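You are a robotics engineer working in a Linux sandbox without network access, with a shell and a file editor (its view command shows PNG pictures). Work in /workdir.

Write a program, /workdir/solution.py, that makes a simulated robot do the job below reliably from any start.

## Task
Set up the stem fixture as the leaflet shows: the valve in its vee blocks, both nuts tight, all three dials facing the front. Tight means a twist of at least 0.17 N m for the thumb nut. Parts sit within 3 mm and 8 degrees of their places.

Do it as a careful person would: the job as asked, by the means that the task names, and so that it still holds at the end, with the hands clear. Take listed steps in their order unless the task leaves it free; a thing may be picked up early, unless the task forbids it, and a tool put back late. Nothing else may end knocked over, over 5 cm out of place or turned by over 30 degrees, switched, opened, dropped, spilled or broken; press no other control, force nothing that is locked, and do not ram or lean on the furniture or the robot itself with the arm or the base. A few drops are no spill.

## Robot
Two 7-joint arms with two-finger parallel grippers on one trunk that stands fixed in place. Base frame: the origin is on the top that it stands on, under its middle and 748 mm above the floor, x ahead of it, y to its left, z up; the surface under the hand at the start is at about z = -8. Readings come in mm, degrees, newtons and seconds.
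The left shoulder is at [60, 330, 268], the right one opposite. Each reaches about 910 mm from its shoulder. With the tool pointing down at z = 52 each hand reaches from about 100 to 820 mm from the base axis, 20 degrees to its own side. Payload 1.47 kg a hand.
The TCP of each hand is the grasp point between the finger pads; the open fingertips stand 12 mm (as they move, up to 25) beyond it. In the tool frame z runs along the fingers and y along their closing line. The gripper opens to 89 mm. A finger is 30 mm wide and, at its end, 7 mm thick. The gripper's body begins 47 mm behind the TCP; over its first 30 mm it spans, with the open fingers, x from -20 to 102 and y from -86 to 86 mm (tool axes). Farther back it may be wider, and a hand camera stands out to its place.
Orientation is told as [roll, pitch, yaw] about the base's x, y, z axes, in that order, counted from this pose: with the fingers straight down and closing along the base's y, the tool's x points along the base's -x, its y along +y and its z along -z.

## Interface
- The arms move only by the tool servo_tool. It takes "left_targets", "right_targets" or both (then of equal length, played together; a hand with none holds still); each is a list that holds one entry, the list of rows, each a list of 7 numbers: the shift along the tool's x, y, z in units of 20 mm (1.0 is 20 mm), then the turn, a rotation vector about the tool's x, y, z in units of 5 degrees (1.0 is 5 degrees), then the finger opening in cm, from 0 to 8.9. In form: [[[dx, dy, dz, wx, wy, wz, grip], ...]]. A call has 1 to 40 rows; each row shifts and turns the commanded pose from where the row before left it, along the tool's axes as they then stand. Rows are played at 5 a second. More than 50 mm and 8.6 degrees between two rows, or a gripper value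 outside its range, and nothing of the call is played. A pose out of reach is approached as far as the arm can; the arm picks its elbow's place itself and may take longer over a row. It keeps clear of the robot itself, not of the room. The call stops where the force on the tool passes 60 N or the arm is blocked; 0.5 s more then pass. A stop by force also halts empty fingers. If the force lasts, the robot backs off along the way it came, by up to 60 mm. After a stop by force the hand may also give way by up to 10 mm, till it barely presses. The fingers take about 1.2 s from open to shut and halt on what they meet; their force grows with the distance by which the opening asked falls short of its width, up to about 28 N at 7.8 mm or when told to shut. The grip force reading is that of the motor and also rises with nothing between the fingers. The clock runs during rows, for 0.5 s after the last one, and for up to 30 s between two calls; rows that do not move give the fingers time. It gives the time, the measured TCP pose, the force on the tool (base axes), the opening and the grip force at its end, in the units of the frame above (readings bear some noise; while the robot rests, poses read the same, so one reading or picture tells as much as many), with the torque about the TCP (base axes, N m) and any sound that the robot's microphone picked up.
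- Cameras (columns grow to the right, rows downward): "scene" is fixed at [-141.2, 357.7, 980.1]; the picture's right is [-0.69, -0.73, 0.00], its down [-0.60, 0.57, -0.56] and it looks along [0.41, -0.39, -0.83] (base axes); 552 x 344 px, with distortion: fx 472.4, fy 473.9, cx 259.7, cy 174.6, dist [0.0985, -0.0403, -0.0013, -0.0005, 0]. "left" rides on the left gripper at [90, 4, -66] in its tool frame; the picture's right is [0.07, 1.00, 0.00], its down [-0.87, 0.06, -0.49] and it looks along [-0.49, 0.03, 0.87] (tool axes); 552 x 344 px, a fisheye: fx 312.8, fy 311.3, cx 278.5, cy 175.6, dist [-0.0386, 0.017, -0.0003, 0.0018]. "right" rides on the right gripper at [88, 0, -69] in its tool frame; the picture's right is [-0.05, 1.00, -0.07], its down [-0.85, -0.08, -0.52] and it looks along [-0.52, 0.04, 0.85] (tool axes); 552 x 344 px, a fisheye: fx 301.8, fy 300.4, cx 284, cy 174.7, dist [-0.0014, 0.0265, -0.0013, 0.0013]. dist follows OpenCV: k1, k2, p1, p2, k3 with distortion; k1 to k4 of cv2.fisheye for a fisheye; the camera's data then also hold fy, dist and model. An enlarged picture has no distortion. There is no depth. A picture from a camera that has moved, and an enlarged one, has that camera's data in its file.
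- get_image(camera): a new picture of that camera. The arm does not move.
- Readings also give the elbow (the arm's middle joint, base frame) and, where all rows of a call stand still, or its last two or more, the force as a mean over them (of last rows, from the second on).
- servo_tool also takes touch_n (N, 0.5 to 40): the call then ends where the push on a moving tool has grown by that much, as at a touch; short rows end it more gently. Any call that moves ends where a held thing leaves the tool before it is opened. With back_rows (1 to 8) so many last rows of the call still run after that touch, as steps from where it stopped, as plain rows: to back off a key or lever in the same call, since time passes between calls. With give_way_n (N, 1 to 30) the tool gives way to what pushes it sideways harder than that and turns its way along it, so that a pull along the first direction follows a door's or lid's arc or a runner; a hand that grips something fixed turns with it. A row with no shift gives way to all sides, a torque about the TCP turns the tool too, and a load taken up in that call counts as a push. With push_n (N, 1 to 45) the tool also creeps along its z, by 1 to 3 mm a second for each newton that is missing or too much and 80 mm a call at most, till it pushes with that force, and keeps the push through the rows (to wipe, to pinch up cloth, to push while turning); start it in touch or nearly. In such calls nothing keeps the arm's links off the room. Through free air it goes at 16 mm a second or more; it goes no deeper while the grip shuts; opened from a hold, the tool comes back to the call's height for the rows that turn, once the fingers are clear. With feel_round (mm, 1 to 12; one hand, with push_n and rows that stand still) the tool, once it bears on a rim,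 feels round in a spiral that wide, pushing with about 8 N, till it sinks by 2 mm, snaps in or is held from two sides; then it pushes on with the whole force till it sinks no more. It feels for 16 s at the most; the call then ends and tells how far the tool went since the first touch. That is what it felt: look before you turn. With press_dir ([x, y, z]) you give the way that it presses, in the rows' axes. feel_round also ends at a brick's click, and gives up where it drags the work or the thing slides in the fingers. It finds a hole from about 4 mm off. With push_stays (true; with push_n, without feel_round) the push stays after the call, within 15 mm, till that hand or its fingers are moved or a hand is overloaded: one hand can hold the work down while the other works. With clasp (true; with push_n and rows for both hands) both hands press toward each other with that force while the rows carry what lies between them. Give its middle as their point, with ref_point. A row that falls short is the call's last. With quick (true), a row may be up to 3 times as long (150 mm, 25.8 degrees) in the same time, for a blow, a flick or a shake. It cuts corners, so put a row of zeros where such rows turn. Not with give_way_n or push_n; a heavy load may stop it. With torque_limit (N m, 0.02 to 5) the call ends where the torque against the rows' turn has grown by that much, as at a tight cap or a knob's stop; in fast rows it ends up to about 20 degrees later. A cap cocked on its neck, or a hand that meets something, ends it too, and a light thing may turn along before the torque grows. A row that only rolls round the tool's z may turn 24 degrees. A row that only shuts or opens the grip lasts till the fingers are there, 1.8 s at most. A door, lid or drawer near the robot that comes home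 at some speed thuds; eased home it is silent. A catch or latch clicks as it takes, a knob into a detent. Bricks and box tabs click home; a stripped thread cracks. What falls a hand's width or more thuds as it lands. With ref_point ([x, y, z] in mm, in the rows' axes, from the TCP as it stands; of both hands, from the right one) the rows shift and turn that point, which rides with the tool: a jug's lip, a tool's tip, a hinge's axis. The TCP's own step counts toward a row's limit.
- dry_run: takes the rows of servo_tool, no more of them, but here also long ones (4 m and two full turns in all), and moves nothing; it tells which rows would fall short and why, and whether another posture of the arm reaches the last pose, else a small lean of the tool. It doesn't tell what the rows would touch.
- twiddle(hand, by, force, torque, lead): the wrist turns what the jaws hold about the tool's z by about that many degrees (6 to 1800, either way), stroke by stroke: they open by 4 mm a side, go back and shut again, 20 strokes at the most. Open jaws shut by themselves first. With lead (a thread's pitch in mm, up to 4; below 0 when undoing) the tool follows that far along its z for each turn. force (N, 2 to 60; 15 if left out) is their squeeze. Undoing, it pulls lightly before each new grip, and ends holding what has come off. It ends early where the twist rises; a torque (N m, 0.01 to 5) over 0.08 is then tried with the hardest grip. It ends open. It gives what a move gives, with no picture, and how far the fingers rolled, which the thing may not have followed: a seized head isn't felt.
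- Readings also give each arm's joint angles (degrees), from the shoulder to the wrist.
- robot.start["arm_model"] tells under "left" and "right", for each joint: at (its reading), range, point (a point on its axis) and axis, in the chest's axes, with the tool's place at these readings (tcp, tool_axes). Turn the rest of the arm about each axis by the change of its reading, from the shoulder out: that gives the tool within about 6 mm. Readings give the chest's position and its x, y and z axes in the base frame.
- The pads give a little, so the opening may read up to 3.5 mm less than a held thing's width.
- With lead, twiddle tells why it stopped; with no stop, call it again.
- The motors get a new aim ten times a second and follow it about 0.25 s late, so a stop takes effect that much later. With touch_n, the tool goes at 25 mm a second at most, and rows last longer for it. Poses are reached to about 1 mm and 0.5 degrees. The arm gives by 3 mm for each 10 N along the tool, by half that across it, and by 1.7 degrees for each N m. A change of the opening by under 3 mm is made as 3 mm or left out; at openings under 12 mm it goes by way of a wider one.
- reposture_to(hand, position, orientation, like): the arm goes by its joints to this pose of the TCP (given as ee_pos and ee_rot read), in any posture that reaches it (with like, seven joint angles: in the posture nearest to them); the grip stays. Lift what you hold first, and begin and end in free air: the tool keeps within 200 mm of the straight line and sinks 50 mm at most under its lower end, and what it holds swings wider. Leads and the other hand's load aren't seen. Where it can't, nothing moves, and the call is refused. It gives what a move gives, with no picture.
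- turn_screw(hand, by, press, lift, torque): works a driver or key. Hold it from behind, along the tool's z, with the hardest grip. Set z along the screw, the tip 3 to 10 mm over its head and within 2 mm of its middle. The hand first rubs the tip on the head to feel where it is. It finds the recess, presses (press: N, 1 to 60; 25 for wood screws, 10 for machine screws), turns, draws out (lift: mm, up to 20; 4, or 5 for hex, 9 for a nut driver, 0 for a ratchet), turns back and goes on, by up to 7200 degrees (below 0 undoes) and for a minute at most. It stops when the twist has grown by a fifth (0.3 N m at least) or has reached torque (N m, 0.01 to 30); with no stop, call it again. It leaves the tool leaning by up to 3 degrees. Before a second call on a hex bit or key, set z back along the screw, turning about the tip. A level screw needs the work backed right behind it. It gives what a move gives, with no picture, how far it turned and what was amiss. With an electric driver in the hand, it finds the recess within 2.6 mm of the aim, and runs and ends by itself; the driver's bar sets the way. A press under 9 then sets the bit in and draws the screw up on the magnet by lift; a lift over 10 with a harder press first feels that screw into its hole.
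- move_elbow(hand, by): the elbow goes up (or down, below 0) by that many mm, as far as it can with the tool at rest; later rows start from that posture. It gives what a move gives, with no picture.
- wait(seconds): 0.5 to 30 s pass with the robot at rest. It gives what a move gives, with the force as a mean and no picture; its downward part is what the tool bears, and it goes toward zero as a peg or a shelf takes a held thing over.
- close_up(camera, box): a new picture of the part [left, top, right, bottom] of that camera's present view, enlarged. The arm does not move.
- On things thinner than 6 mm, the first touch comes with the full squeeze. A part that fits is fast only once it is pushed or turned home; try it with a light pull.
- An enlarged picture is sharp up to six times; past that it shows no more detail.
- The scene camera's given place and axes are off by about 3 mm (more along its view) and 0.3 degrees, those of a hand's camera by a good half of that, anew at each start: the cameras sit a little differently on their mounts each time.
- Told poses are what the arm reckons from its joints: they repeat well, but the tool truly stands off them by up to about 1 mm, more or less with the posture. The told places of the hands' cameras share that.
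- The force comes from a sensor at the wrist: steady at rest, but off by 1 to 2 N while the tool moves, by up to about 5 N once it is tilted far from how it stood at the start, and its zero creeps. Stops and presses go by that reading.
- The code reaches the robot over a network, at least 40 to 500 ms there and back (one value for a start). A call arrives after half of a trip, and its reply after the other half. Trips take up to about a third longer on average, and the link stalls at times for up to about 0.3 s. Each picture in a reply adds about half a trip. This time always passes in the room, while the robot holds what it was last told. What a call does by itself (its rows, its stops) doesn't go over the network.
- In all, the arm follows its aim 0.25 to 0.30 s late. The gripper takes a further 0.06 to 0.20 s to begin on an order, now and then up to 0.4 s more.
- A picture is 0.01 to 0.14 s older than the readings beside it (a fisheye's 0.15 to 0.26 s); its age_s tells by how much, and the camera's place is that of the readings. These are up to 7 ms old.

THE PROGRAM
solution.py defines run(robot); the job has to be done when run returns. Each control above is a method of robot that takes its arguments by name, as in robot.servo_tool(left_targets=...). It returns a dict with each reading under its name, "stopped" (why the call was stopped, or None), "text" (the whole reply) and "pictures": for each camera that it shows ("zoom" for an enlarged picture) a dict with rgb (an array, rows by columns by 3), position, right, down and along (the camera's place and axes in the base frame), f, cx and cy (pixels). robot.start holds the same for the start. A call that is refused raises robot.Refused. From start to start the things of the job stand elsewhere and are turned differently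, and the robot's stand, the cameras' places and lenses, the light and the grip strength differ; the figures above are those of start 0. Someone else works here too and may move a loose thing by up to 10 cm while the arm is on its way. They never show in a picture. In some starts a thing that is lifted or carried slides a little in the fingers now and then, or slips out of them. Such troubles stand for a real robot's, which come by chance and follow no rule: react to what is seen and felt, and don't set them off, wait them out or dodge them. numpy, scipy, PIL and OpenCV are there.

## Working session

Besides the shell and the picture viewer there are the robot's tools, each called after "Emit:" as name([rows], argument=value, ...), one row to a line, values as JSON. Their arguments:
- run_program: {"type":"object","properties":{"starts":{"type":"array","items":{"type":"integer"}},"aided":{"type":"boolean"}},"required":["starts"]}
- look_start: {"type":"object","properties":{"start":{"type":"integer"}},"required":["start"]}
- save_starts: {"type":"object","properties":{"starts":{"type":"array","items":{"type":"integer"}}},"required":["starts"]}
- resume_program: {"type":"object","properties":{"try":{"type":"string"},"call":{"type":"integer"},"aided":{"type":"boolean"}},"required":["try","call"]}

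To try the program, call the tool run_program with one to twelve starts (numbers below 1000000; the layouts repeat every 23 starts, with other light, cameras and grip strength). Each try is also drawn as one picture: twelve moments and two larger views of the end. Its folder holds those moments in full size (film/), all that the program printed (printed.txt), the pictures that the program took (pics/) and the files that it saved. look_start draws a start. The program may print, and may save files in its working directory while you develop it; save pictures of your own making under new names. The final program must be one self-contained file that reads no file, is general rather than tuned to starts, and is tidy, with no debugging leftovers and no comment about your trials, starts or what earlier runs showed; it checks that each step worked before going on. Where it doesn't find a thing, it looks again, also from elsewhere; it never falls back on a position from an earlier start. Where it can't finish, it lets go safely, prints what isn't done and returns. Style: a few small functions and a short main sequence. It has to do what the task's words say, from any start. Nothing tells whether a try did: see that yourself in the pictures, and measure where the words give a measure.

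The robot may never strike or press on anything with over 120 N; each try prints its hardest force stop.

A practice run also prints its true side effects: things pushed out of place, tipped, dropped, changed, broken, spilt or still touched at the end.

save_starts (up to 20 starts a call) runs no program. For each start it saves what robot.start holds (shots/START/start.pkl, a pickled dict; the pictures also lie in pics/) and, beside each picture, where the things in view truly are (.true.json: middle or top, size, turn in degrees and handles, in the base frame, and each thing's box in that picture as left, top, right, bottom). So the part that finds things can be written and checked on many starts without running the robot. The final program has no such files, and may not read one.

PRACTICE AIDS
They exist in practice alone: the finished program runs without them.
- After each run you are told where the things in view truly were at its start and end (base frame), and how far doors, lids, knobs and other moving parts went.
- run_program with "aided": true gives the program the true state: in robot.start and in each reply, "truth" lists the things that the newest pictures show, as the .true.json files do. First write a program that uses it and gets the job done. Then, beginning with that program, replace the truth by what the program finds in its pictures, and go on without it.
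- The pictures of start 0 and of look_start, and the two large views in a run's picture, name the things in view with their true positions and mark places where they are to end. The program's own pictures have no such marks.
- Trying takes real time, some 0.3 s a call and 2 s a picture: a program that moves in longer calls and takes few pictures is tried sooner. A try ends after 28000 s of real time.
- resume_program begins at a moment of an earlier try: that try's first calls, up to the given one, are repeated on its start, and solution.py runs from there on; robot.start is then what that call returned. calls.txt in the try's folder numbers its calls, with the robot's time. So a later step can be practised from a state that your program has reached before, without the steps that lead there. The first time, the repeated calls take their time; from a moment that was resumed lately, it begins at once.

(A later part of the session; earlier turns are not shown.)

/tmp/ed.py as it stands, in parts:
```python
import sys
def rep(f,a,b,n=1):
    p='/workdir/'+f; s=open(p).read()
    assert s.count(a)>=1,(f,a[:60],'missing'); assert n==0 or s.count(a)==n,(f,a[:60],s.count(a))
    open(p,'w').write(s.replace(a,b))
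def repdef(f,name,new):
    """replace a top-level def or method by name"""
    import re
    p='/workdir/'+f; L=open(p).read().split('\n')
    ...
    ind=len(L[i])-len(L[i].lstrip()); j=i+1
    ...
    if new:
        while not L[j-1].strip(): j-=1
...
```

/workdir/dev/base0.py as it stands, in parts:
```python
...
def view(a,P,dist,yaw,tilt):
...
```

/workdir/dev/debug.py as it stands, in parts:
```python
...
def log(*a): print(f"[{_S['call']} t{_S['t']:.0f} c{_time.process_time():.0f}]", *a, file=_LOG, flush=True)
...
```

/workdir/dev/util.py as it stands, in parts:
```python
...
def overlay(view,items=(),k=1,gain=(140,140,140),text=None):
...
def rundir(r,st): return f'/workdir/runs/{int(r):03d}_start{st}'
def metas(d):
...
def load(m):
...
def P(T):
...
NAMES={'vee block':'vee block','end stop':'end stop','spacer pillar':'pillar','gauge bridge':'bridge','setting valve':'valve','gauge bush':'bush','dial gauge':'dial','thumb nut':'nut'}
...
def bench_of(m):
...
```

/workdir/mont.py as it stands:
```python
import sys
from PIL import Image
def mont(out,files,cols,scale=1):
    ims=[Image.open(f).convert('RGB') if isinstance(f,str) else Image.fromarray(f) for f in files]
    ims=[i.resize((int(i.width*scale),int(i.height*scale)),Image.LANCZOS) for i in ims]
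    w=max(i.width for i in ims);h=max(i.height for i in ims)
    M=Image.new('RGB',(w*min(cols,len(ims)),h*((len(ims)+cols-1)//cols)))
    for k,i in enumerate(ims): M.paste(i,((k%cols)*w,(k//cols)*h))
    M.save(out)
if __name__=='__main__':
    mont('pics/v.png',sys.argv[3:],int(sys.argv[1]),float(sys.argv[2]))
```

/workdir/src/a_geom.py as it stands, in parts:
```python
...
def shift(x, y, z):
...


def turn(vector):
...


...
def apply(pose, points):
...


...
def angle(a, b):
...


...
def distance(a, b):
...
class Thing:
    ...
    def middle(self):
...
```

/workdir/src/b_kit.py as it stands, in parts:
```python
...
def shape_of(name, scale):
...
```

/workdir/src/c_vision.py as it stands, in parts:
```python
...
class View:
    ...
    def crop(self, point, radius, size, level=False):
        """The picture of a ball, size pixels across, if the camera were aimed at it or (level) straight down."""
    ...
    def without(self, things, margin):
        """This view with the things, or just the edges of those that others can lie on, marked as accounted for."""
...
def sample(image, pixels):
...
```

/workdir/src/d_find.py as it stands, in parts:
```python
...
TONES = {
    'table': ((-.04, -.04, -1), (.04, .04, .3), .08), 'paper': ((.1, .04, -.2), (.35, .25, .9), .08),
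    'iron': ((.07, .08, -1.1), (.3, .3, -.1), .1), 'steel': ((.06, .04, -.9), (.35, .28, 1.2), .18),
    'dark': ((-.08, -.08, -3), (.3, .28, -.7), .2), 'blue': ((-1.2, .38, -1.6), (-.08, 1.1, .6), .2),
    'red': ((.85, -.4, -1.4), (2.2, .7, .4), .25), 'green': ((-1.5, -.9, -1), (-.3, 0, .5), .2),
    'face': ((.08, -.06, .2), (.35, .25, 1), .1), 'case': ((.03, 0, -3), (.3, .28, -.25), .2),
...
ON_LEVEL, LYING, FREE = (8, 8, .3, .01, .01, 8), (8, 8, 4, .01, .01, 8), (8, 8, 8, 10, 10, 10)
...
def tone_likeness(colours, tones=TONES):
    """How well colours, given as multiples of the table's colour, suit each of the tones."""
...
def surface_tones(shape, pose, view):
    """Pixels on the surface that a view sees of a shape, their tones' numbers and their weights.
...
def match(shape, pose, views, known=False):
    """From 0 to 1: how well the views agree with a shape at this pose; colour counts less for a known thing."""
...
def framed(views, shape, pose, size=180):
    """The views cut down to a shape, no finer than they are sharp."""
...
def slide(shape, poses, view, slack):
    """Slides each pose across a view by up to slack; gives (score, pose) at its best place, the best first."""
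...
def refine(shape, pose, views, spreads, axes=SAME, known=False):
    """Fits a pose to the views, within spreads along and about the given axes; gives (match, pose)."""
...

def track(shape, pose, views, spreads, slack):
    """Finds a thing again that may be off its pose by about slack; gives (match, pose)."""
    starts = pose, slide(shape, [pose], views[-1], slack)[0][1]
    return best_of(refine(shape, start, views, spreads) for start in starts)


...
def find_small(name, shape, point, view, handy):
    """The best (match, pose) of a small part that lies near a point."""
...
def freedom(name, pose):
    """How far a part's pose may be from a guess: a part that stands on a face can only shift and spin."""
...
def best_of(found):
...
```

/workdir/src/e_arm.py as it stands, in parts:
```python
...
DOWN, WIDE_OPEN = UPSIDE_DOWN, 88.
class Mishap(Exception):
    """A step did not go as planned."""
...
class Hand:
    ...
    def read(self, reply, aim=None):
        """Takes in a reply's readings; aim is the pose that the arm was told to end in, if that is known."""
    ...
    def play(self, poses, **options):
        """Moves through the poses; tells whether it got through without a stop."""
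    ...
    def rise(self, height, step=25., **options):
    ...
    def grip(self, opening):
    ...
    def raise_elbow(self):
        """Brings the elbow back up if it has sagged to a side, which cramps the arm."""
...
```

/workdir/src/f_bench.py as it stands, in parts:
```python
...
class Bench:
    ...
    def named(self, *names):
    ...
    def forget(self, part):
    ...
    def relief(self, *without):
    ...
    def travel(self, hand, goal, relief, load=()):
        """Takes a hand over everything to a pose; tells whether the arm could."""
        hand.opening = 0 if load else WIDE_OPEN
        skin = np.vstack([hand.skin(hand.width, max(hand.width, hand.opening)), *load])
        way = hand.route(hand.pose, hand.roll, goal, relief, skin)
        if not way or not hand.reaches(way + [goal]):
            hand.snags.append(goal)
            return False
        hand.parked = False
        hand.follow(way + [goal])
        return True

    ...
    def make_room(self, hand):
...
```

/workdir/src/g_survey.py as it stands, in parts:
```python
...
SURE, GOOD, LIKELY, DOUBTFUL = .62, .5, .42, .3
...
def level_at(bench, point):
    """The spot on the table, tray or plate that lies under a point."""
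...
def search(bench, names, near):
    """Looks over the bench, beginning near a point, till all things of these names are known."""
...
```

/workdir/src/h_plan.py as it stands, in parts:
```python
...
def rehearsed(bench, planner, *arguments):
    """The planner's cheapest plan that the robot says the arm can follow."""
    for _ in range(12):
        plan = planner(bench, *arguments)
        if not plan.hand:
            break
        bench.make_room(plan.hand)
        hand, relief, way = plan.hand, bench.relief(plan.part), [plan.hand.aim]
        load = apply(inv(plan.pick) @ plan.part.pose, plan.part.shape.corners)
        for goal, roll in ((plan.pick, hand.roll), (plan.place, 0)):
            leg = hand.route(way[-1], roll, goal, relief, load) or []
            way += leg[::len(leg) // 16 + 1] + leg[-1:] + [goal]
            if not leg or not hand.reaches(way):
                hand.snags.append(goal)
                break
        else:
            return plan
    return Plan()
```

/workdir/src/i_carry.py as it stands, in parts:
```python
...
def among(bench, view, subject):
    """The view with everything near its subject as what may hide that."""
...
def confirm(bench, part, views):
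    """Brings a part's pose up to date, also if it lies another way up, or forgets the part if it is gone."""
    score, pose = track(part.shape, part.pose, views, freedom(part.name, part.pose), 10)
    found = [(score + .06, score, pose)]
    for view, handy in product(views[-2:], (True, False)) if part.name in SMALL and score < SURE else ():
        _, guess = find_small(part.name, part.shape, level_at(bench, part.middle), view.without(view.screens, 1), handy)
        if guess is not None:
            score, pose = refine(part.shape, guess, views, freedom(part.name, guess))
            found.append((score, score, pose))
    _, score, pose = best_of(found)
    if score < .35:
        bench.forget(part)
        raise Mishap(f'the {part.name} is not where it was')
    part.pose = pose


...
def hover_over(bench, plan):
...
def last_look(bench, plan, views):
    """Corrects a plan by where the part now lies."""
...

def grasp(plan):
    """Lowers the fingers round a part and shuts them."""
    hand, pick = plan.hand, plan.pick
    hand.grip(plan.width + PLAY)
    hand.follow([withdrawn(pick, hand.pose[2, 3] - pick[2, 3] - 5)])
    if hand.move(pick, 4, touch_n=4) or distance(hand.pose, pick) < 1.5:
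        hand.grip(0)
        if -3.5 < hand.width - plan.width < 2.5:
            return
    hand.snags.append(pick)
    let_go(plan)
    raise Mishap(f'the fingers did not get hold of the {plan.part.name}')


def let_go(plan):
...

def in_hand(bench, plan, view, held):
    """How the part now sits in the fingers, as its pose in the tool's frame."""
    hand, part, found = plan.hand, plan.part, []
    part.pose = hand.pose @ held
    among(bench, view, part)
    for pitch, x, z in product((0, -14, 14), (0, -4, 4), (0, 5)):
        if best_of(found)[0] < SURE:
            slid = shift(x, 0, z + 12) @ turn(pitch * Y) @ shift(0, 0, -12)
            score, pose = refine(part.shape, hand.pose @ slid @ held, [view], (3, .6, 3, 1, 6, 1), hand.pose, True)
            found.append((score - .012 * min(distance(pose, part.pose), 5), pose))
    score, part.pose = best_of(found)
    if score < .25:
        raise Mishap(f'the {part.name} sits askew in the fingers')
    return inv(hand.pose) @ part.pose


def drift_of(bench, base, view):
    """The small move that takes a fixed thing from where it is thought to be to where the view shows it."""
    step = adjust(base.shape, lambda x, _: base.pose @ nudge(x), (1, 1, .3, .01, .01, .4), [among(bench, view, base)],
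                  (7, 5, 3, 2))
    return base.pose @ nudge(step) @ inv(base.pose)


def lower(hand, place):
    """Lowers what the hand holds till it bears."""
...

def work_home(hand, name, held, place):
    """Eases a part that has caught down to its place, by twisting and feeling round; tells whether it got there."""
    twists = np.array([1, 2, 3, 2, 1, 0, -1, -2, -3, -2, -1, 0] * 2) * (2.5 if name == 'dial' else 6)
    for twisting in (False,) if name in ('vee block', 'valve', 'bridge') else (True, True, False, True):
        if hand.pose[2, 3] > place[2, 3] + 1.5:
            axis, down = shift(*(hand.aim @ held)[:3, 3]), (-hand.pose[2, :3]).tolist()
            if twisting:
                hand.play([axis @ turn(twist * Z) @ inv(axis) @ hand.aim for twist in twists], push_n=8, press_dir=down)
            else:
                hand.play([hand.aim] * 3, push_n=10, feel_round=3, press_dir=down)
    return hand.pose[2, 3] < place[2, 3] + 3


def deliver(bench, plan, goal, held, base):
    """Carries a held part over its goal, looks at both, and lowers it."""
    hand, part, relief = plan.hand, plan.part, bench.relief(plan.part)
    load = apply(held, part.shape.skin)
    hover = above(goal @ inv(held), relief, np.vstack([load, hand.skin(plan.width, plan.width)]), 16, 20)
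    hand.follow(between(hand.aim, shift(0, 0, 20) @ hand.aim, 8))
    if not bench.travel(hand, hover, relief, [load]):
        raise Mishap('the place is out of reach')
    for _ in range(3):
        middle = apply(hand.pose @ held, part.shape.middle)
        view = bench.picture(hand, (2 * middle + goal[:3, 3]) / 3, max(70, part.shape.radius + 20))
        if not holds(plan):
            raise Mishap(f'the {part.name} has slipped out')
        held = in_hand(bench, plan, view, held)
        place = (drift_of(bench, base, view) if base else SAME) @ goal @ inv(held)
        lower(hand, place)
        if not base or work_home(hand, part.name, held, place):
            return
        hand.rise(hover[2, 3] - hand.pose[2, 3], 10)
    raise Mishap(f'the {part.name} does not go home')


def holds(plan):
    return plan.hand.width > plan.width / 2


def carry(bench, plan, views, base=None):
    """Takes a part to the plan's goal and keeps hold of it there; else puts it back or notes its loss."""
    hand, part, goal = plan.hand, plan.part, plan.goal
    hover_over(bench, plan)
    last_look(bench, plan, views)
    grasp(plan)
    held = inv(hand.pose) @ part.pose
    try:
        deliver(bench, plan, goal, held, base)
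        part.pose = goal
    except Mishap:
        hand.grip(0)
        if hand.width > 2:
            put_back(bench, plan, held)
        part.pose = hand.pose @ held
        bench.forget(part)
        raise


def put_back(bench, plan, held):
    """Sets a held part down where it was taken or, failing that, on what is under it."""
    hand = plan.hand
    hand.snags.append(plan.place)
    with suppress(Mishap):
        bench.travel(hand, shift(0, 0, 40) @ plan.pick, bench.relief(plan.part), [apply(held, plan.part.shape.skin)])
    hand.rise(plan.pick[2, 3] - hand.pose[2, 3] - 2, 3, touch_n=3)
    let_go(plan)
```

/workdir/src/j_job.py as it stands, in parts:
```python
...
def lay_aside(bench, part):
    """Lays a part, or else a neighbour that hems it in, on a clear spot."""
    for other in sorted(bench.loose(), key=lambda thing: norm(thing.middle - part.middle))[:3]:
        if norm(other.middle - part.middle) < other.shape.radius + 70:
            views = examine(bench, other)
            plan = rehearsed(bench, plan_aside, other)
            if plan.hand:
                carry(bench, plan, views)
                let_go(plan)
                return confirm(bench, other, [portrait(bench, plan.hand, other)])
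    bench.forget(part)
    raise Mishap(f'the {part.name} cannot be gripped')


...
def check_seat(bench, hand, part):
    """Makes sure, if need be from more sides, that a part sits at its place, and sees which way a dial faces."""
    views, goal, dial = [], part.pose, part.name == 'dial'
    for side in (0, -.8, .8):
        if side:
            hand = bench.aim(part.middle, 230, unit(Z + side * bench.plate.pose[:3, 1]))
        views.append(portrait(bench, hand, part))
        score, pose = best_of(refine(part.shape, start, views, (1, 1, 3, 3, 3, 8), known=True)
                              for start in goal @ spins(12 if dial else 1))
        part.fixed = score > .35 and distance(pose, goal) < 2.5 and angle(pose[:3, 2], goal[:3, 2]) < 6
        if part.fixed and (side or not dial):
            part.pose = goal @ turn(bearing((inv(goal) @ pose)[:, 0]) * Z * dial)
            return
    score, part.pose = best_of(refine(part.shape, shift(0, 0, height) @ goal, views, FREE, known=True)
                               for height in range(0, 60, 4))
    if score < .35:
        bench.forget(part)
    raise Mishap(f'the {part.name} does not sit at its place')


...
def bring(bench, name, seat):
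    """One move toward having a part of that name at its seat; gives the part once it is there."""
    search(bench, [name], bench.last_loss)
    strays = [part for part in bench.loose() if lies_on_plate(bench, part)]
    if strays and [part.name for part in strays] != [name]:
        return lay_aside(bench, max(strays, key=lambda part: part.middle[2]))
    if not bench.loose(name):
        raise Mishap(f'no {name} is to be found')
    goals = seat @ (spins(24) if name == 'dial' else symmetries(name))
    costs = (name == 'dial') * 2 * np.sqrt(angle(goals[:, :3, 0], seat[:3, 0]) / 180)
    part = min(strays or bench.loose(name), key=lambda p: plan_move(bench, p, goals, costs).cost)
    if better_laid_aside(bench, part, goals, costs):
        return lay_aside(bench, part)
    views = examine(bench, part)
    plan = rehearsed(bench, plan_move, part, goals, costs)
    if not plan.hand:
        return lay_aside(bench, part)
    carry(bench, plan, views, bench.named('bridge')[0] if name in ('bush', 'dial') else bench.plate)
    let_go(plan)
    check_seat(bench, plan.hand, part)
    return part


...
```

```bash
cd /workdir && cat > ih.py <<'EOF'
# ih.py run starts : in-hand changes
import re,sys,numpy as np
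for st in sys.argv[2:]:
    sc=[];o=[]
    for l in open(f'/workdir/runs/{int(sys.argv[1]):03d}_start{st}/log.txt'):
        if 'refine in_hand' in l: sc.append(float(l.split('in_hand')[1].split()[0]))
        elif '] in_hand' in l:
            ps=re.findall(r'\(([-\d.]+) ([-\d.]+) ([-\d.]+)\|x(-?\d+) z(-?\d+)/(-?\d+)\)',l); a,b=[np.array(p,float) for p in ps[-2:]]
            z=lambda p:np.array([np.sin(np.radians(p[4]))*np.cos(np.radians(p[5])),np.sin(np.radians(p[4]))*np.sin(np.radians(p[5])),np.cos(np.radians(p[4]))])
            t=np.degrees(np.arccos(min(1,z(a)@z(b)))); d=b[:3]-a[:3]; n=re.search(r'\d ([a-z ]+)\(',l)[1]
            if t>2.5 or np.linalg.norm(d)>2 or max(sc)<.45: o.append('%s %s %.2f/%.2f d%s t%.0f'%(l.split()[0][1:],n[:3],sc[0],max(sc),d.round(1).tolist(),t))
            sc=[]
    print(st,'; '.join(o))
EOF
python3 ih.py 16 2 3 4 5 6 7 8 10; python3 ih.py 15 0;  python3 ih.py 12 0 1
```

```text
2 582 dia 0.52/0.52 d[0.2, 0.3, -1.5] t3; 638 dia 0.37/0.49 d[1.2, 0.1, 1.3] t3
3 767 end 0.44/0.44 d[0.3, -0.5, -0.1] t0; 880 val 0.42/0.43 d[0.6, 0.0, 0.3] t1
4 373 val 0.43/0.43 d[-1.9, 0.6, 0.9] t0; 395 pil 0.58/0.59 d[1.8, -0.7, -1.9] t0; 828 dia 0.32/0.32 d[-0.3, -0.1, 0.7] t1; 1239 dia 0.52/0.54 d[-0.5, -0.4, 0.2] t4
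5 313 end 0.58/0.59 d[1.5, -0.4, -1.5] t1; 532 bus 0.64/0.64 d[-1.9, -0.2, 1.4] t2; 555 bus 0.62/0.63 d[-1.3, 0.6, 1.4] t1; 584 bus 0.58/0.58 d[-1.9, -0.8, 1.1] t2; 652 dia 0.58/0.58 d[-2.9, 0.1, 3.2] t1; 709 dia 0.38/0.48 d[-5.9, -0.2, 5.4] t3; 739 dia 0.41/0.41 d[-0.3, 0.4, -0.8] t0
6 347 end 0.60/0.60 d[0.7, -0.3, 2.7] t0; 427 pil 0.58/0.62 d[-2.5, -0.7, 2.3] t6; 667 nut 0.48/0.48 d[-1.4, -0.8, 1.9] t3; 707 bus 0.66/0.66 d[-1.7, 0.6, 1.9] t1; 730 bus 0.66/0.66 d[-1.6, 0.0, 1.2] t1; 755 bus 0.57/0.58 d[-0.8, -0.8, 0.9] t3; 787 bus 0.55/0.57 d[2.2, 0.1, -0.8] t1; 812 bus 0.61/0.61 d[-2.1, 0.7, 0.8] t2; 946 dia 0.48/0.52 d[-5.6, 0.1, 3.2] t3; 1022 dia 0.41/0.44 d[0.2, -0.1, -0.4] t1
7 297 val 0.31/0.36 d[7.1, 0.3, 2.7] t16; 303 val 0.43/0.44 d[0.7, 0.0, 0.0] t0; 309 val 0.38/0.40 d[0.2, 0.2, 0.0] t2; 348 val 0.39/0.39 d[0.5, -0.4, 0.0] t1; 395 pil 0.64/0.64 d[-0.2, -0.3, -0.8] t3
8 273 val 0.39/0.47 d[-1.2, 0.1, 6.1] t2; 320 pil 0.59/0.64 d[-2.4, -0.4, 2.9] t8; 657 dia 0.42/0.46 d[-6.0, 0.0, 4.7] t3
10 534 dia 0.55/0.55 d[0.7, 0.6, -1.8] t1; 572 dia 0.42/0.42 d[0.9, -0.1, -0.4] t0
0 92 dia 0.44/0.49 d[-2.1, 0.8, 2.3] t3; 123 dia 0.41/0.41 d[-0.5, -0.3, 0.0] t4
0 385 nut 0.57/0.57 d[-1.8, -0.8, 1.7] t1; 479 bus 0.69/0.69 d[-0.4, 0.2, -0.2] t3; 485 bus 0.64/0.64 d[-0.1, 0.0, -1.0] t5; 525 bus 0.30/0.60 d[1.5, 0.3, 0.6] t16; 531 bus 0.12/0.25 d[1.9, -0.1, -2.0] t18; 640 bus 0.44/0.44 d[-1.1, 0.3, 1.1] t1; 849 bus 0.66/0.66 d[-0.7, 0.0, -0.6] t4; 926 bus 0.27/0.27 d[-1.6, 0.5, 2.2] t1; 1046 bus 0.63/0.63 d[-1.5, -0.7, 1.2] t1; 1084 bus 0.59/0.59 d[-1.3, 0.3, 1.8] t1; 1122 bus 0.57/0.58 d[-1.6, -0.5, 1.6] t1; 1160 bus 0.59/0.59 d[-1.6, 0.0, 1.5] t1; 1236 bus 0.59/0.60 d[-1.4, -0.1, 1.6] t1; 1274 bus 0.63/0.63 d[-0.5, -1.5, 1.3] t2
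1 274 end 0.44/0.44 d[-0.5, -0.7, 0.4] t0; 297 end 0.49/0.51 d[-2.2, -0.1, 1.0] t5; 464 nut 0.49/0.49 d[-1.8, 0.5, 1.2] t2; 517 bus 0.62/0.62 d[-0.7, -0.3, -0.5] t7; 550 bus 0.57/0.57 d[-1.6, -0.2, 1.5] t2; 585 bus 0.13/0.54 d[0.7, 0.0, 1.6] t20; 618 bus 0.38/0.38 d[-1.0, -0.4, 0.5] t2; 684 bus 0.59/0.59 d[-1.9, -0.4, 1.3] t2; 690 bus 0.54/0.54 d[-1.3, -0.2, 0.0] t8; 727 bus 0.63/0.63 d[-1.9, -0.1, 1.0] t2; 739 bus 0.62/0.62 d[0.8, -0.3, -0.1] t5; 776 bus 0.56/0.56 d[-1.3, 0.0, 0.8] t5; 819 bus 0.56/0.57 d[-1.8, 0.1, 2.3] t2; 969 dia 0.15/0.28 d[-0.9, 0.0, 0.9] t2; 1151 dia 0.31/0.38 d[0.4, 0.7, 2.0] t8; 1157 dia 0.46/0.46 d[1.7, 0.1, -1.9] t9; 1163 dia 0.38/0.53 d[1.4, 0.1, -0.5] t13; 1752 dia 0.19/0.29 d[1.6, 0.0, 1.7] t18
```

```bash
cd /workdir && cat > ih2.py <<'EOF'
# ih2.py run starts : in-hand prior and estimate against truth (tool frame x, z)
exec(open('/workdir/dev/util.py').read())
import re,collections
R=collections.defaultdict(list)
for st in sys.argv[2:]:
    ms=metas(rundir(sys.argv[1],st))
    for l in open(rundir(sys.argv[1],st)+'/log.txt'):
        if '] in_hand' in l:
            ps=re.findall(r'\(([-\d.]+) ([-\d.]+) ([-\d.]+)\|x(-?\d+) z(-?\d+)/(-?\d+)\)',l); a,b=[np.array(p,float) for p in ps[-2:]]
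            z=lambda p:np.array([np.sin(np.radians(p[4]))*np.cos(np.radians(p[5])),np.sin(np.radians(p[4]))*np.sin(np.radians(p[5])),np.cos(np.radians(p[4]))])
            n=re.search(r'\d ([a-z ]+)\(',l)[1]; m=ms[int(re.search(r' v(\d+) ',l)[1])]; sh=shape_of(n,m['scale'])
            tr=[apply(inv(m['tool']),t['centre']) for t in m['truth'] or [] if NAMES[t['name']]==n]
            if not tr: continue
            ca,cb=[p[:3]+z(p)*sh.middle[2] for p in (a,b)]; t=min(tr,key=lambda c:norm(c-ca))
            R[n].append((f"{st}:{m['n']}",ca-t,cb-t))
for n,r in R.items():
    A,B=np.array([x[1] for x in r]),np.array([x[2] for x in r])
    print(n,len(r),'prior',A.mean(0),A.std(0),'est',B.mean(0),B.std(0))
    if n in os.environ.get('V',''): print('   ','; '.join('%s %s>%s'%(t,a[::2].round(1),b[::2].round(1)) for t,a,b in r))
EOF
V=bush,dial,valve python3 ih2.py 16 2 3 4 5 6 7 8 10
```

```text
vee block 21 prior [-0.38  0.02 -0.01] [0.46 0.63 0.42] est [-0.89  0.    0.32] [0.45 0.47 0.35]
end stop 16 prior [-0.09 -0.14 -0.21] [0.31 0.52 0.93] est [-0.15 -0.24 -0.22] [0.56 0.37 0.63]
valve 11 prior [1.36 0.18 0.99] [3.03 0.43 1.32] est [2.   0.2  1.81] [3.54 0.63 1.93]
    2:55 [ 0.  -0.1]>[-0.2  0.5]; 3:285 [-1.1  1.2]>[-0.5  1.5]; 4:89 [1.8 3.1]>[-0.1  4. ]; 5:87 [-0.6  0.4]>[ 0.  -0.3]; 6:93 [-1.   1.8]>[-0.6  1.5]; 7:71 [ 0.1 -1.3]>[7.2 1.4]; 7:72 [7.1 2.5]>[7.8 2.5]; 7:73 [8.1 2.7]>[8.3 2.7]; 7:79 [-0.  -0.4]>[ 0.5 -0.4]; 8:61 [0.4 0.3]>[-0.8  6.4]; 10:61 [0.1 0.8]>[0.4 0.2]
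pillar 16 prior [-0.45  0.32  0.25] [0.55 0.51 0.44] est [-0.02  0.15 -0.1 ] [1.4  0.39 1.11]
bridge 7 prior [ 1.03 -0.29  0.01] [0.73 0.47 0.44] est [-0.24 -0.38  0.07] [0.62 0.27 0.42]
nut 15 prior [ 0.28 -0.14 -0.21] [0.44 0.47 0.57] est [ 0.04 -0.24 -0.22] [0.86 0.41 1.07]
bush 24 prior [-0.2   0.07  0.02] [0.81 0.52 0.72] est [-0.92  0.    0.68] [0.89 0.47 0.82]
    2:81 [0.2 0.2]>[-0.5  0.3]; 2:84 [-0.2  0.4]>[-0.4  0.4]; 2:87 [ 0. -0.]>[-0.8  1. ]; 4:109 [-0.2 -0.4]>[-1.1  0.4]; 4:112 [ 0.2 -0.3]>[ 0.1 -0.3]; 4:117 [-3.4  2.1]>[-2.5  1.3]; 4:120 [ 1.3 -0.5]>[0.4 0.2]; 5:107 [-0.2  0.2]>[-2.1  1.6]; 5:110 [-0.4 -0.4]>[-1.7  1. ]; 5:114 [0.2 0.1]>[-1.7  1.2]; 6:151 [ 0.6 -0.6]>[-1.1  1.3]; 6:154 [0.3 1.1]>[-1.3  2.3]; 6:157 [-1.2  1.5]>[-2.   2.4]; 6:162 [-0.3 -0.3]>[ 1.9 -1.1]; 6:165 [0.3 0.8]>[-1.8  1.6]; 7:99 [-0.1 -0.6]>[-0.8  0.7]; 7:102 [-0.7 -0.6]>[-1.1  0.2]; 7:105 [-0.1 -0.6]>[-0.3 -0.1]; 8:85 [-0.5 -0.7]>[-1.  -0.1]; 8:88 [-0.5 -0.1]>[-1.3  0.4]; 8:91 [-0.2 -0.7]>[-0.9  0.2]; 10:82 [-0.1 -0.6]>[-0.7 -0.4]; 10:85 [0.1 0.3]>[-0.9  0.8]; 10:88 [0.2 0.1]>[-0.5  1. ]
dial 28 prior [-0.03 -0.08  0.17] [0.65 0.66 0.78] est [-0.63 -0.03  0.41] [2.05 0.61 1.36]
    2:92 [0.3 0.9]>[0.8 0.7]; 2:98 [-0.8  0.2]>[-0.2 -0.4]; 2:106 [-0.4 -1.7]>[0.5 0.6]; 2:111 [-1.   0.3]>[-1.   0.5]; 4:172 [-0.  -1.2]>[-0.5 -0.8]; 4:233 [-1.4 -0.3]>[-0.7 -0.3]; 4:276 [0.3 0.2]>[ 0.4 -0.7]; 5:119 [0.4 0.7]>[ 1.2 -0.7]; 5:125 [-0.7 -0.5]>[-3.6  2.7]; 5:136 [-0.4 -1. ]>[-6.3  3.5]; 5:141 [0.5 1.1]>[0.2 0.3]; 6:170 [0.5 1.8]>[ 0.3 -0.3]; 6:176 [0.4 0.4]>[ 0.7 -0.3]; 6:186 [-0.2  0.7]>[-5.5  3.1]; 6:193 [-1.2  0.2]>[-1.9  1.1]; 6:200 [0.2 0.3]>[ 0.4 -0.4]; 6:205 [1.4 0.8]>[ 1.9 -0.4]; 7:54 [-0.2  0.6]>[-0.7 -0.3]; 7:110 [0.4 0.2]>[0.1 0.1]; 8:96 [ 0.1 -0.7]>[ 0.4 -0.9]; 8:104 [0. 1.]>[0.6 0.3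]; 8:112 [0.5 0.5]>[-5.5  4.3]; 8:122 [-0.7  0.7]>[-1.2  0.9]; 8:129 [1.  0.5]>[-0.4  0.8]; 10:44 [ 0.9 -0.9]>[0.3 0.1]; 10:93 [0.2 0.6]>[ 0.7 -1.3]; 10:99 [-0.8  0.1]>[ 0.1 -0.3]; 10:107 [-0.1 -0.9]>[ 1.  -0.4]
```

```bash
cd /workdir && cat > /tmp/e4.py <<'EOF'
exec(open('/workdir/dev/ed.py').read())
rep('src/f_bench.py',"""        hand.opening = 0 if load else WIDE_OPEN
""","""        if not load:
            hand.raise_elbow()
        hand.opening = 0 if load else WIDE_OPEN
""")
rep('src/h_plan.py',"""        bench.make_room(plan.hand)
""","""        bench.make_room(plan.hand)
        plan.hand.raise_elbow()
""")
repdef('src/i_carry.py','in_hand','''
def in_hand(bench, plan, view, held):
    """How the part now sits in the fingers, as its pose in the tool's frame.

    One picture tells depth poorly, so little of a shift along the line of sight is believed.
    """
    hand, part, found = plan.hand, plan.part, []
    part.pose = before = hand.pose @ held
    among(bench, view, part)
    for pitch, x, z in product((0, -14, 14), (0, -4, 4), (0, 5)):
        if best_of(found)[0] < GOOD:
            slid = shift(x, 0, z + 12) @ turn(pitch * Y) @ shift(0, 0, -12)
            score, pose = refine(part.shape, hand.pose @ slid @ held, [view], (3, .6, 3, 1, 6, 1), hand.pose, True)
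            change = .02 * min(distance(pose, before), 6) + .005 * min(angle(pose[:3, 2], before[:3, 2]), 16)
            found.append((score - change, score, pose))
    _, score, pose = best_of(found)
    if score < .25:
        raise Mishap(f'the {part.name} sits askew in the fingers')
    pinch = apply(hand.pose, 12 * Z)
    sight, moved = pinch - view.eye, apply(pose @ inv(before), pinch) - pinch
    level_sight = sight * [1, 1, .4]
    part.pose = shift(*-.8 * sight * (moved @ level_sight) / (sight @ level_sight)) @ pose
    return inv(hand.pose) @ part.pose
''')
repdef('src/i_carry.py','work_home','''
def work_home(plan, held, place):
    """Eases a part that has caught down to its place, by twisting and feeling round; tells whether it got there."""
    hand, name = plan.hand, plan.part.name
    twists = np.array([1, 2, 3, 2, 1, 0, -1, -2, -3, -2, -1, 0] * 2) * (2.5 if name == 'dial' else 6)
    for twisting in (False,) if name in ('vee block', 'valve', 'bridge') else (True, True, False, True):
        if holds(plan) and hand.pose[2, 3] > place[2, 3] + 1.5:
            axis, down = shift(*(hand.aim @ held)[:3, 3]), (-hand.pose[2, :3]).tolist()
            if twisting:
                hand.play([axis @ turn(twist * Z) @ inv(axis) @ hand.aim for twist in twists], push_n=8, press_dir=down)
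            else:
                hand.play([hand.aim] * 3, push_n=10, feel_round=3, press_dir=down)
    return hand.pose[2, 3] < place[2, 3] + 3
''')
rep('src/i_carry.py',"if not base or work_home(hand, part.name, held, place):","if not base or work_home(plan, held, place) or not holds(plan):")
repdef('src/i_carry.py','holds','')
rep('src/i_carry.py','''def grasp(plan):''','''def holds(plan):
    return -3.5 < plan.hand.width - plan.width < 2.8


def grasp(plan):''')
rep('src/i_carry.py',"if -3.5 < hand.width - plan.width < 2.5:","if holds(plan):")
repdef('src/i_carry.py','carry','''
def carry(bench, plan, views, base=None):
    """Takes a part to the plan's goal and lets it go there; else puts it back or notes its loss."""
    hand, part, goal = plan.hand, plan.part, plan.goal
    hover_over(bench, plan)
    last_look(bench, plan, views)
    grasp(plan)
    held = inv(hand.pose) @ part.pose
    try:
        deliver(bench, plan, goal, held, base)
    except Mishap:
        hand.grip(0)
        part.pose = hand.pose @ held
        if hand.width > 2 or norm((part.pose - goal)[:2, 3]) > 15:
            put_back(bench, plan, held)
            bench.forget(part)
            raise
    let_go(plan)
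    part.pose = goal
''')
repdef('src/i_carry.py','put_back','''
def put_back(bench, plan, held):
    """Sets a part that is still held down where it was taken or, failing that, on what is under it."""
    hand = plan.hand
    if hand.width > 2:
        hand.snags.append(plan.place)
        with suppress(Mishap):
            bench.travel(hand, shift(0, 0, 40) @ plan.pick, bench.relief(plan.part), [apply(held, plan.part.shape.skin)])
    if hand.width > 2:
        hand.rise(plan.pick[2, 3] - hand.pose[2, 3] - 2, 3, touch_n=3)
        let_go(plan)
    plan.part.pose = hand.pose @ held
''')
rep('src/i_carry.py',"""        part.pose = hand.pose @ held
        if hand.width > 2 or norm((part.pose - goal)[:2, 3]) > 15:""","""        if hand.width > 2 or norm((hand.pose @ held - goal)[:2, 3]) > 15:""")
rep('src/j_job.py',"""                carry(bench, plan, views)
                let_go(plan)
""","""                carry(bench, plan, views)
""")
rep('src/j_job.py',"""else bench.plate)
    let_go(plan)
""","""else bench.plate)
""")
rep('src/j_job.py',"distance(pose, goal) < 2.5 and","distance(pose, goal) < 2.5 + dial and")
rep('src/d_find.py','''def track(shape, pose, views, spreads, slack):''','''def track(shape, pose, views, spreads, slack, known=False):''')
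rep('src/d_find.py','''    starts = pose, slide(shape, [pose], views[-1], slack)[0][1]
    return best_of(refine(shape, start, views, spreads) for start in starts)''','''    heights = (0, -5, 5) if spreads == FREE and len(views) > 1 else (0,)
    starts = [pose] + [start for _, start in slide(shape, [shift(0, 0, z) @ pose for z in heights], views[-1], slack)]
    return best_of(refine(shape, start, views, spreads, known=known) for start in starts)''')
rep('src/i_carry.py',"freedom(part.name, part.pose), 10)","freedom(part.name, part.pose), 10, part.name == 'valve')")
EOF
python3 /tmp/e4.py; ./lg.sh 16 6 472 600 200 | grep -E "small|track|MISHAP" | cut -c1-150 | head -40;  ./lg.sh 16 6 0 266 200 | grep -E "small dial" | cut -c1-150 | head -20
```

```text
[472] MISHAP @10 the held thing left the tool; the commanded pose is now the measured one
[479] track [(209.1 295.0 -2.0|x-1 z0/-1) [v105] [8 8 0.30 0.01 0.01 8] 10] -> [0.49 (208.8 294.5 -1.8|x-1 z0/-12)]
[479] small nut True [0.49 (208.8 294.5 -1.8|x-0 z0/-19)]
[523] track [(392.2 -147.6 2.9|x41 z87/36) [v109 v110] [8 8 8 10 10 10] 10] -> [0.42 (384.8 -138.9 2.2|x63 z88/35)]
[523] small nut False [0.52 (392.6 -142.9 1.1|x38 z92/-145)]
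[531] track [(384.8 -138.9 2.2|x63 z88/35) [v109 v110 v111] [8 8 8 10 10 10] 10] -> [0.25 (385.6 -139.2 3.0|x57 z85/35)]
[531] small nut False [0.52 (385.6 -133.1 -0.6|x35 z92/-144)]
[531] MISHAP the nut is not where it was
[536] small dial True [0.41 (388.7 -140.3 13.2|x119 z75/-57)]
[536] small nut False [0.56 (387.2 -141.1 4.8|x35 z89/36)]
[536] small end stop False [0.38 (389.1 -139.8 8.4|x126 z92/-55)]
[536] small dial False [0.43 (389.0 -139.9 15.9|x126 z63/-54)]
[536] note_small [v113 [378. -125.3 9. ] 0.50] -> 0.56 cpu 1.7
[537] small end stop False [0.33 (389.5 -139.4 -4.4|x-52 z91/125)]
[537] note_small [v114 [400.8 -158. 9. ] 0.50] -> 0.21 cpu 1.9
[538] note_small [v115 [366.1 -106.4 9. ] 0.50] -> 0.26 cpu 1.7
[539] note_small [v116 [446.4 -91.9 9. ] 0.50] -> 0.20 cpu 1.6
[549] track [(387.2 -141.1 2.9|x35 z89/36) [v117 v118] [8 8 8 10 10 10] 10] -> [0.35 (380.5 -133.9 2.6|x37 z85/35)]
[549] small nut False [0.32 (387.5 -143.9 6.3|x34 z89/40)]
[549] small nut False [0.38 (382.7 -136.0 -3.5|x71 z91/-144)]
[557] track [(380.5 -133.9 2.6|x37 z85/35) [v117 v118 v119] [8 8 8 10 10 10] 10] -> [0.24 (380.5 -133.9 2.4|x38 z85/35)]
[557] small nut False [0.40 (379.6 -131.8 -2.6|x132 z90/-145)]
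[557] MISHAP the nut is not where it was
[562] small dial True [0.38 (388.2 -141.0 9.6|x120 z73/-54)]
[562] small nut False [0.47 (390.3 -139.3 4.9|x37 z91/-145)]
[562] small end stop False [0.42 (388.9 -139.5 6.6|x-63 z93/125)]
[562] small dial False [0.42 (388.3 -140.5 41.7|x126 z1/-11)]
[562] note_small [v121 [379. -125.7 9. ] 0.50] -> 0.47 cpu 1.6
[563] small dial True [0.41 (388.4 -140.7 13.5|x118 z73/-52)]
[563] small nut False [0.51 (390.1 -139.3 5.2|x40 z91/-145)]
[563] small end stop False [0.44 (389.2 -140.0 8.2|x142 z91/-55)]
[563] small pillar False [0.32 (391.4 -145.9 -3.7|x-104 z90/126)]
[563] small dial False [0.42 (388.4 -140.6 14.0|x120 z66/-52)]
[563] note_small [v122 [396.7 -153.5 9. ] 0.50] -> 0.51 cpu 1.6
[564] note_small [v123 [366.4 -106.5 9. ] 0.50] -> 0.29 cpu 1.6
[565] note_small [v124 [435.7 -94.7 9. ] 0.50] -> 0.26 cpu 1.4
[566] note_small [v125 [308.8 -292. 9. ] 0.50] -> 0 cpu 1.1
[570] small end stop False [0.33 (387.2 -140.8 -2.9|x158 z90/125)]
[570] note_small [v126 [379. -125.7 9. ] 0.42] -> 0.29 cpu 1.5
[580] track [(390.1 -139.3 2.8|x40 z91/-145) [v127 v128] [8 8 8 10 10 10] 10] -> [0.37 (389.7 -138.4 5.0|x-15 z91/-144)]
[68] small dial True [0.50 (388.5 -139.4 8.6|x135 z76/-55)]
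[68] small dial False [0.49 (388.7 -139.6 8.2|x134 z74/-55)]
[69] small dial True [0.53 (493.2 -74.7 -7.5|x-67 z94/-156)]
[69] small dial False [0.52 (490.7 -74.3 -0.2|x-80 z100/-169)]
[73] small dial True [0.33 (388.4 -139.8 8.0|x129 z74/-56)]
[73] small dial False [0.34 (389.0 -139.8 7.0|x133 z73/-55)]
[79] small dial True [0.31 (388.7 -140.0 8.3|x139 z75/-57)]
[83] small dial False [0.30 (387.4 -140.6 8.1|x120 z68/-57)]
[98] small dial True [0.63 (368.8 -516.1 -10.7|x-57 z88/-147)]
[159] small dial True [0.33 (388.2 -139.0 8.9|x132 z74/-55)]
[160] small dial True [0.34 (388.2 -139.5 7.7|x128 z73/-56)]
[166] small dial True [0.31 (387.1 -139.9 5.7|x119 z74/-57)]
[170] small dial True [0.31 (388.5 -139.4 8.8|x133 z74/-59)]
```

```bash
cd /workdir && cat > /tmp/v4.py <<'EOF'
exec(open('/workdir/dev/util.py').read())
ms=metas(rundir(16,6)); ims=[]; p=np.array([388.,-140,9])
for m in ms:
    if m['radius']==72 and norm(m['point']-p)<25 and len(ims)<12:
        b=bench_of(m); v=load(m); sh=shape_of('dial',b.scale); w=v.without([t for t in b.things if norm(t.middle-p)>30],1)
        s,T=find_small('dial',sh,level_at(b,m['point']),w,True)
        if T is None: continue
        spots,tones,wt=surface_tones(sh,T,w); lk=tone_likeness(sample(w.image,spots))[np.arange(len(tones)),tones]
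        print(m['n'],'%.2f known %.2f'%(s,match(sh,T,framed([w],sh,T,330),True)),{list(TONES)[k]:'%.2f(%.2f)'%(lk[tones==k]@wt[tones==k]/wt[tones==k].sum(),wt[tones==k].sum()) for k in set(tones)})
        c=v.crop(apply(T,sh.middle),52,280)
        ims+=[overlay(c,[],gain=(110,143,115),text=f"{m['n']} {s:.2f}"),overlay(c,[(sh,T)],gain=(110,143,115))]
mont('pics/v.png',ims,6,1)
EOF
python3 /tmp/v4.py
```

```text
19 0.50 known 0.51 {'face': '0.31(0.12)', 'case': '0.99(0.46)', 'steel': '0.97(0.38)'}
53 0.53 known 0.53 {'face': '0.30(0.13)', 'case': '0.99(0.46)', 'steel': '0.98(0.38)'}
76 0.54 known 0.57 {'face': '0.29(0.38)', 'case': '0.99(0.30)', 'steel': '0.93(0.28)'}
113 0.41 known 0.41 {'face': '0.28(0.14)', 'case': '0.91(0.46)', 'steel': '0.89(0.36)'}
114 0.39 known 0.39 {'face': '0.28(0.14)', 'case': '0.90(0.46)', 'steel': '0.79(0.36)'}
121 0.38 known 0.40 {'face': '0.03(0.14)', 'case': '0.99(0.46)', 'steel': '0.69(0.36)'}
```

View /workdir/pics/v.png

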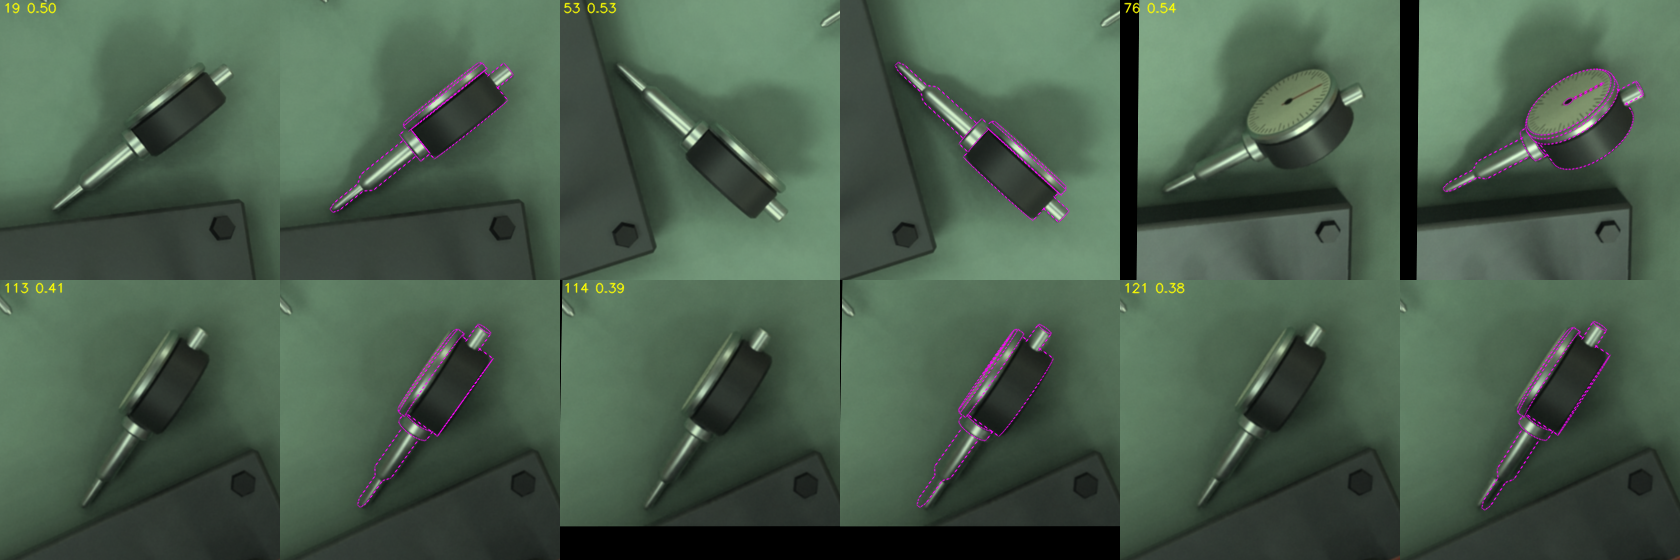

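```bash
cd /workdir && rm -f /tmp/patch.py; time python3 rt.py all 16:2,4,5,6,7,8,10 12:0,1 | cut -c1-330
```

```text
Still running in the background as job /tmp/bash_jobs.1000/d18493ce41ae (pid 6260).
```

```bash
cat /tmp/bash_jobs.1000/d18493ce41ae/std*
```

```text
real	17m1.957s
user	33m46.938s
sys	0m1.008s
336 views
vee block n 21 median 0.74 low 0.54@16:5:19 0.68@16:8:16 0.70@12:0:18 0.70@16:4:17 0.70@16:4:30 0.71@16:2:18 | false 0.78@16:8:42uVE 0.60@16:5:69uVE 0.57@16:5:19uVE 0.55@16:7:15uVE 0.55@16:8:19uVE 0.54@16:2:18uVE
bush n 42 median 0.65 low 0.28@16:8:18 0.30@16:5:16 0.40@16:5:61 0.40@16:7:36 0.42@16:7:37 0.44@16:5:62 | false 0.50@16:6:16hBU 0.49@16:10:27uBU 0.46@16:8:25u 0.43@16:4:14uBU 0.43@16:8:26uBU 0.43@12:0:17uBU
nut n 27 median 0.60 low 0.23@12:1:36 0.37@16:2:30 0.40@16:7:26 0.44@12:1:56 0.45@16:6:137 0.50@12:1:35 | false 0.67@16:10:16hNU 0.62@16:4:206u 0.62@16:2:29uNU 0.62@16:6:19uDI 0.59@16:10:16uNU 0.57@16:10:17uNU
end stop n 20 median 0.58 low 0.43@16:4:26 0.44@12:1:26 0.50@16:4:27 0.52@16:5:44 0.52@16:2:22 0.53@16:7:18 | false 0.58@16:4:18uPI 0.55@12:0:20uPI 0.53@12:1:20uPI 0.53@16:5:20uPI 0.52@16:8:37uPI 0.52@16:7:16uPI
pillar n 18 median 0.64 low 0.43@16:10:37 0.57@16:4:25 0.58@16:5:43 0.59@12:1:18 0.62@16:2:28 0.62@12:1:20 | false 0.70@12:0:19hPI 0.34@12:0:19uPI 0.33@16:10:18uPI 0.32@16:6:32uPI 0.32@16:2:15uPI 0.31@16:6:19uDI
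dial n 66 median 0.48 low -0.53@16:10:21 -0.53@16:6:20 -0.48@16:4:20 -0.43@16:7:50 -0.40@16:8:22 -0.40@16:8:20 | false 0.52@16:6:20u 0.52@16:2:17hDI 0.37@12:0:19uPI 0.36@16:7:22uDI 0.36@16:7:22hDI 0.34@12:0:19hPI
```

```bash
cd /workdir && cat > sv.py <<'EOF'
# sv.py name run:start:n ... : find_small in search views
exec(open('/workdir/dev/util.py').read())
ims=[]; name=sys.argv[1]
for a in sys.argv[2:]:
    r,s,n=a.split(':'); m=metas(rundir(r,s))[int(n)]; b=bench_of(m); v=load(m); v.screens=b.named('robot','leaflet'); w=v.without(b.things,1); sh=shape_of(name,b.scale); t=time.process_time()
    f=[find_small(name,sh,level_at(b,m['point']),w,h) for h in (True,False)]; sc,T=best_of(f)
    print(a,['%.2f'%x[0] for x in f],P(T),[(t['centre'],t['tilt']) for t in m['truth'] or [] if norm(t['centre']-m['point'])<50],'cpu %.1f'%(time.process_time()-t))
    c=w.crop(m['point'],70,270); c.image[...,0]+=.4*(c.image[...,3]>1.5)
    ims.append(overlay(c,[(sh,T)] if T is not None else [],gain=(110,143,115),text=f"{a} {sc:.2f}"))
mont('pics/v.png',ims,min(6,len(ims)),1)
EOF
python3 sv.py dial 16:10:21 16:6:20 16:4:20 16:7:50 16:8:22 16:8:20; uptime
```

```text
16:10:21 ['0.53', '0.62'] (300.9 -133.1 14.7|x-44 z91/-134) [([313.0, -120.0, 22.0], 90)] cpu 2.5
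16:6:20 ['0.53', '0.52'] (493.2 -74.7 -7.5|x-67 z94/-156) [([473.0, -80.0, 0.0], 90)] cpu 2.7
16:4:20 ['0.48', '0.55'] (403.5 -215.5 -9.5|x91 z93/1) [([383.0, -214.0, -1.0], 90)] cpu 2.7
16:7:50 ['0.43', '0.52'] (349.0 -277.9 30.7|x25 z105/38) [([333.0, -290.0, 39.0], 105)] cpu 2.6
16:8:22 ['0.40', '0.47'] (233.4 -338.5 -0.6|x16 z99/-75) [([233.0, -319.0, 10.0], 100)] cpu 2.6
16:8:20 ['0.40', '0.49'] (233.1 -338.8 -1.4|x16 z99/-75) [([233.0, -319.0, 10.0], 100)] cpu 2.7
 16:06:56 up  5:20,  0 users,  load average: 2.48, 3.39, 2.55
```

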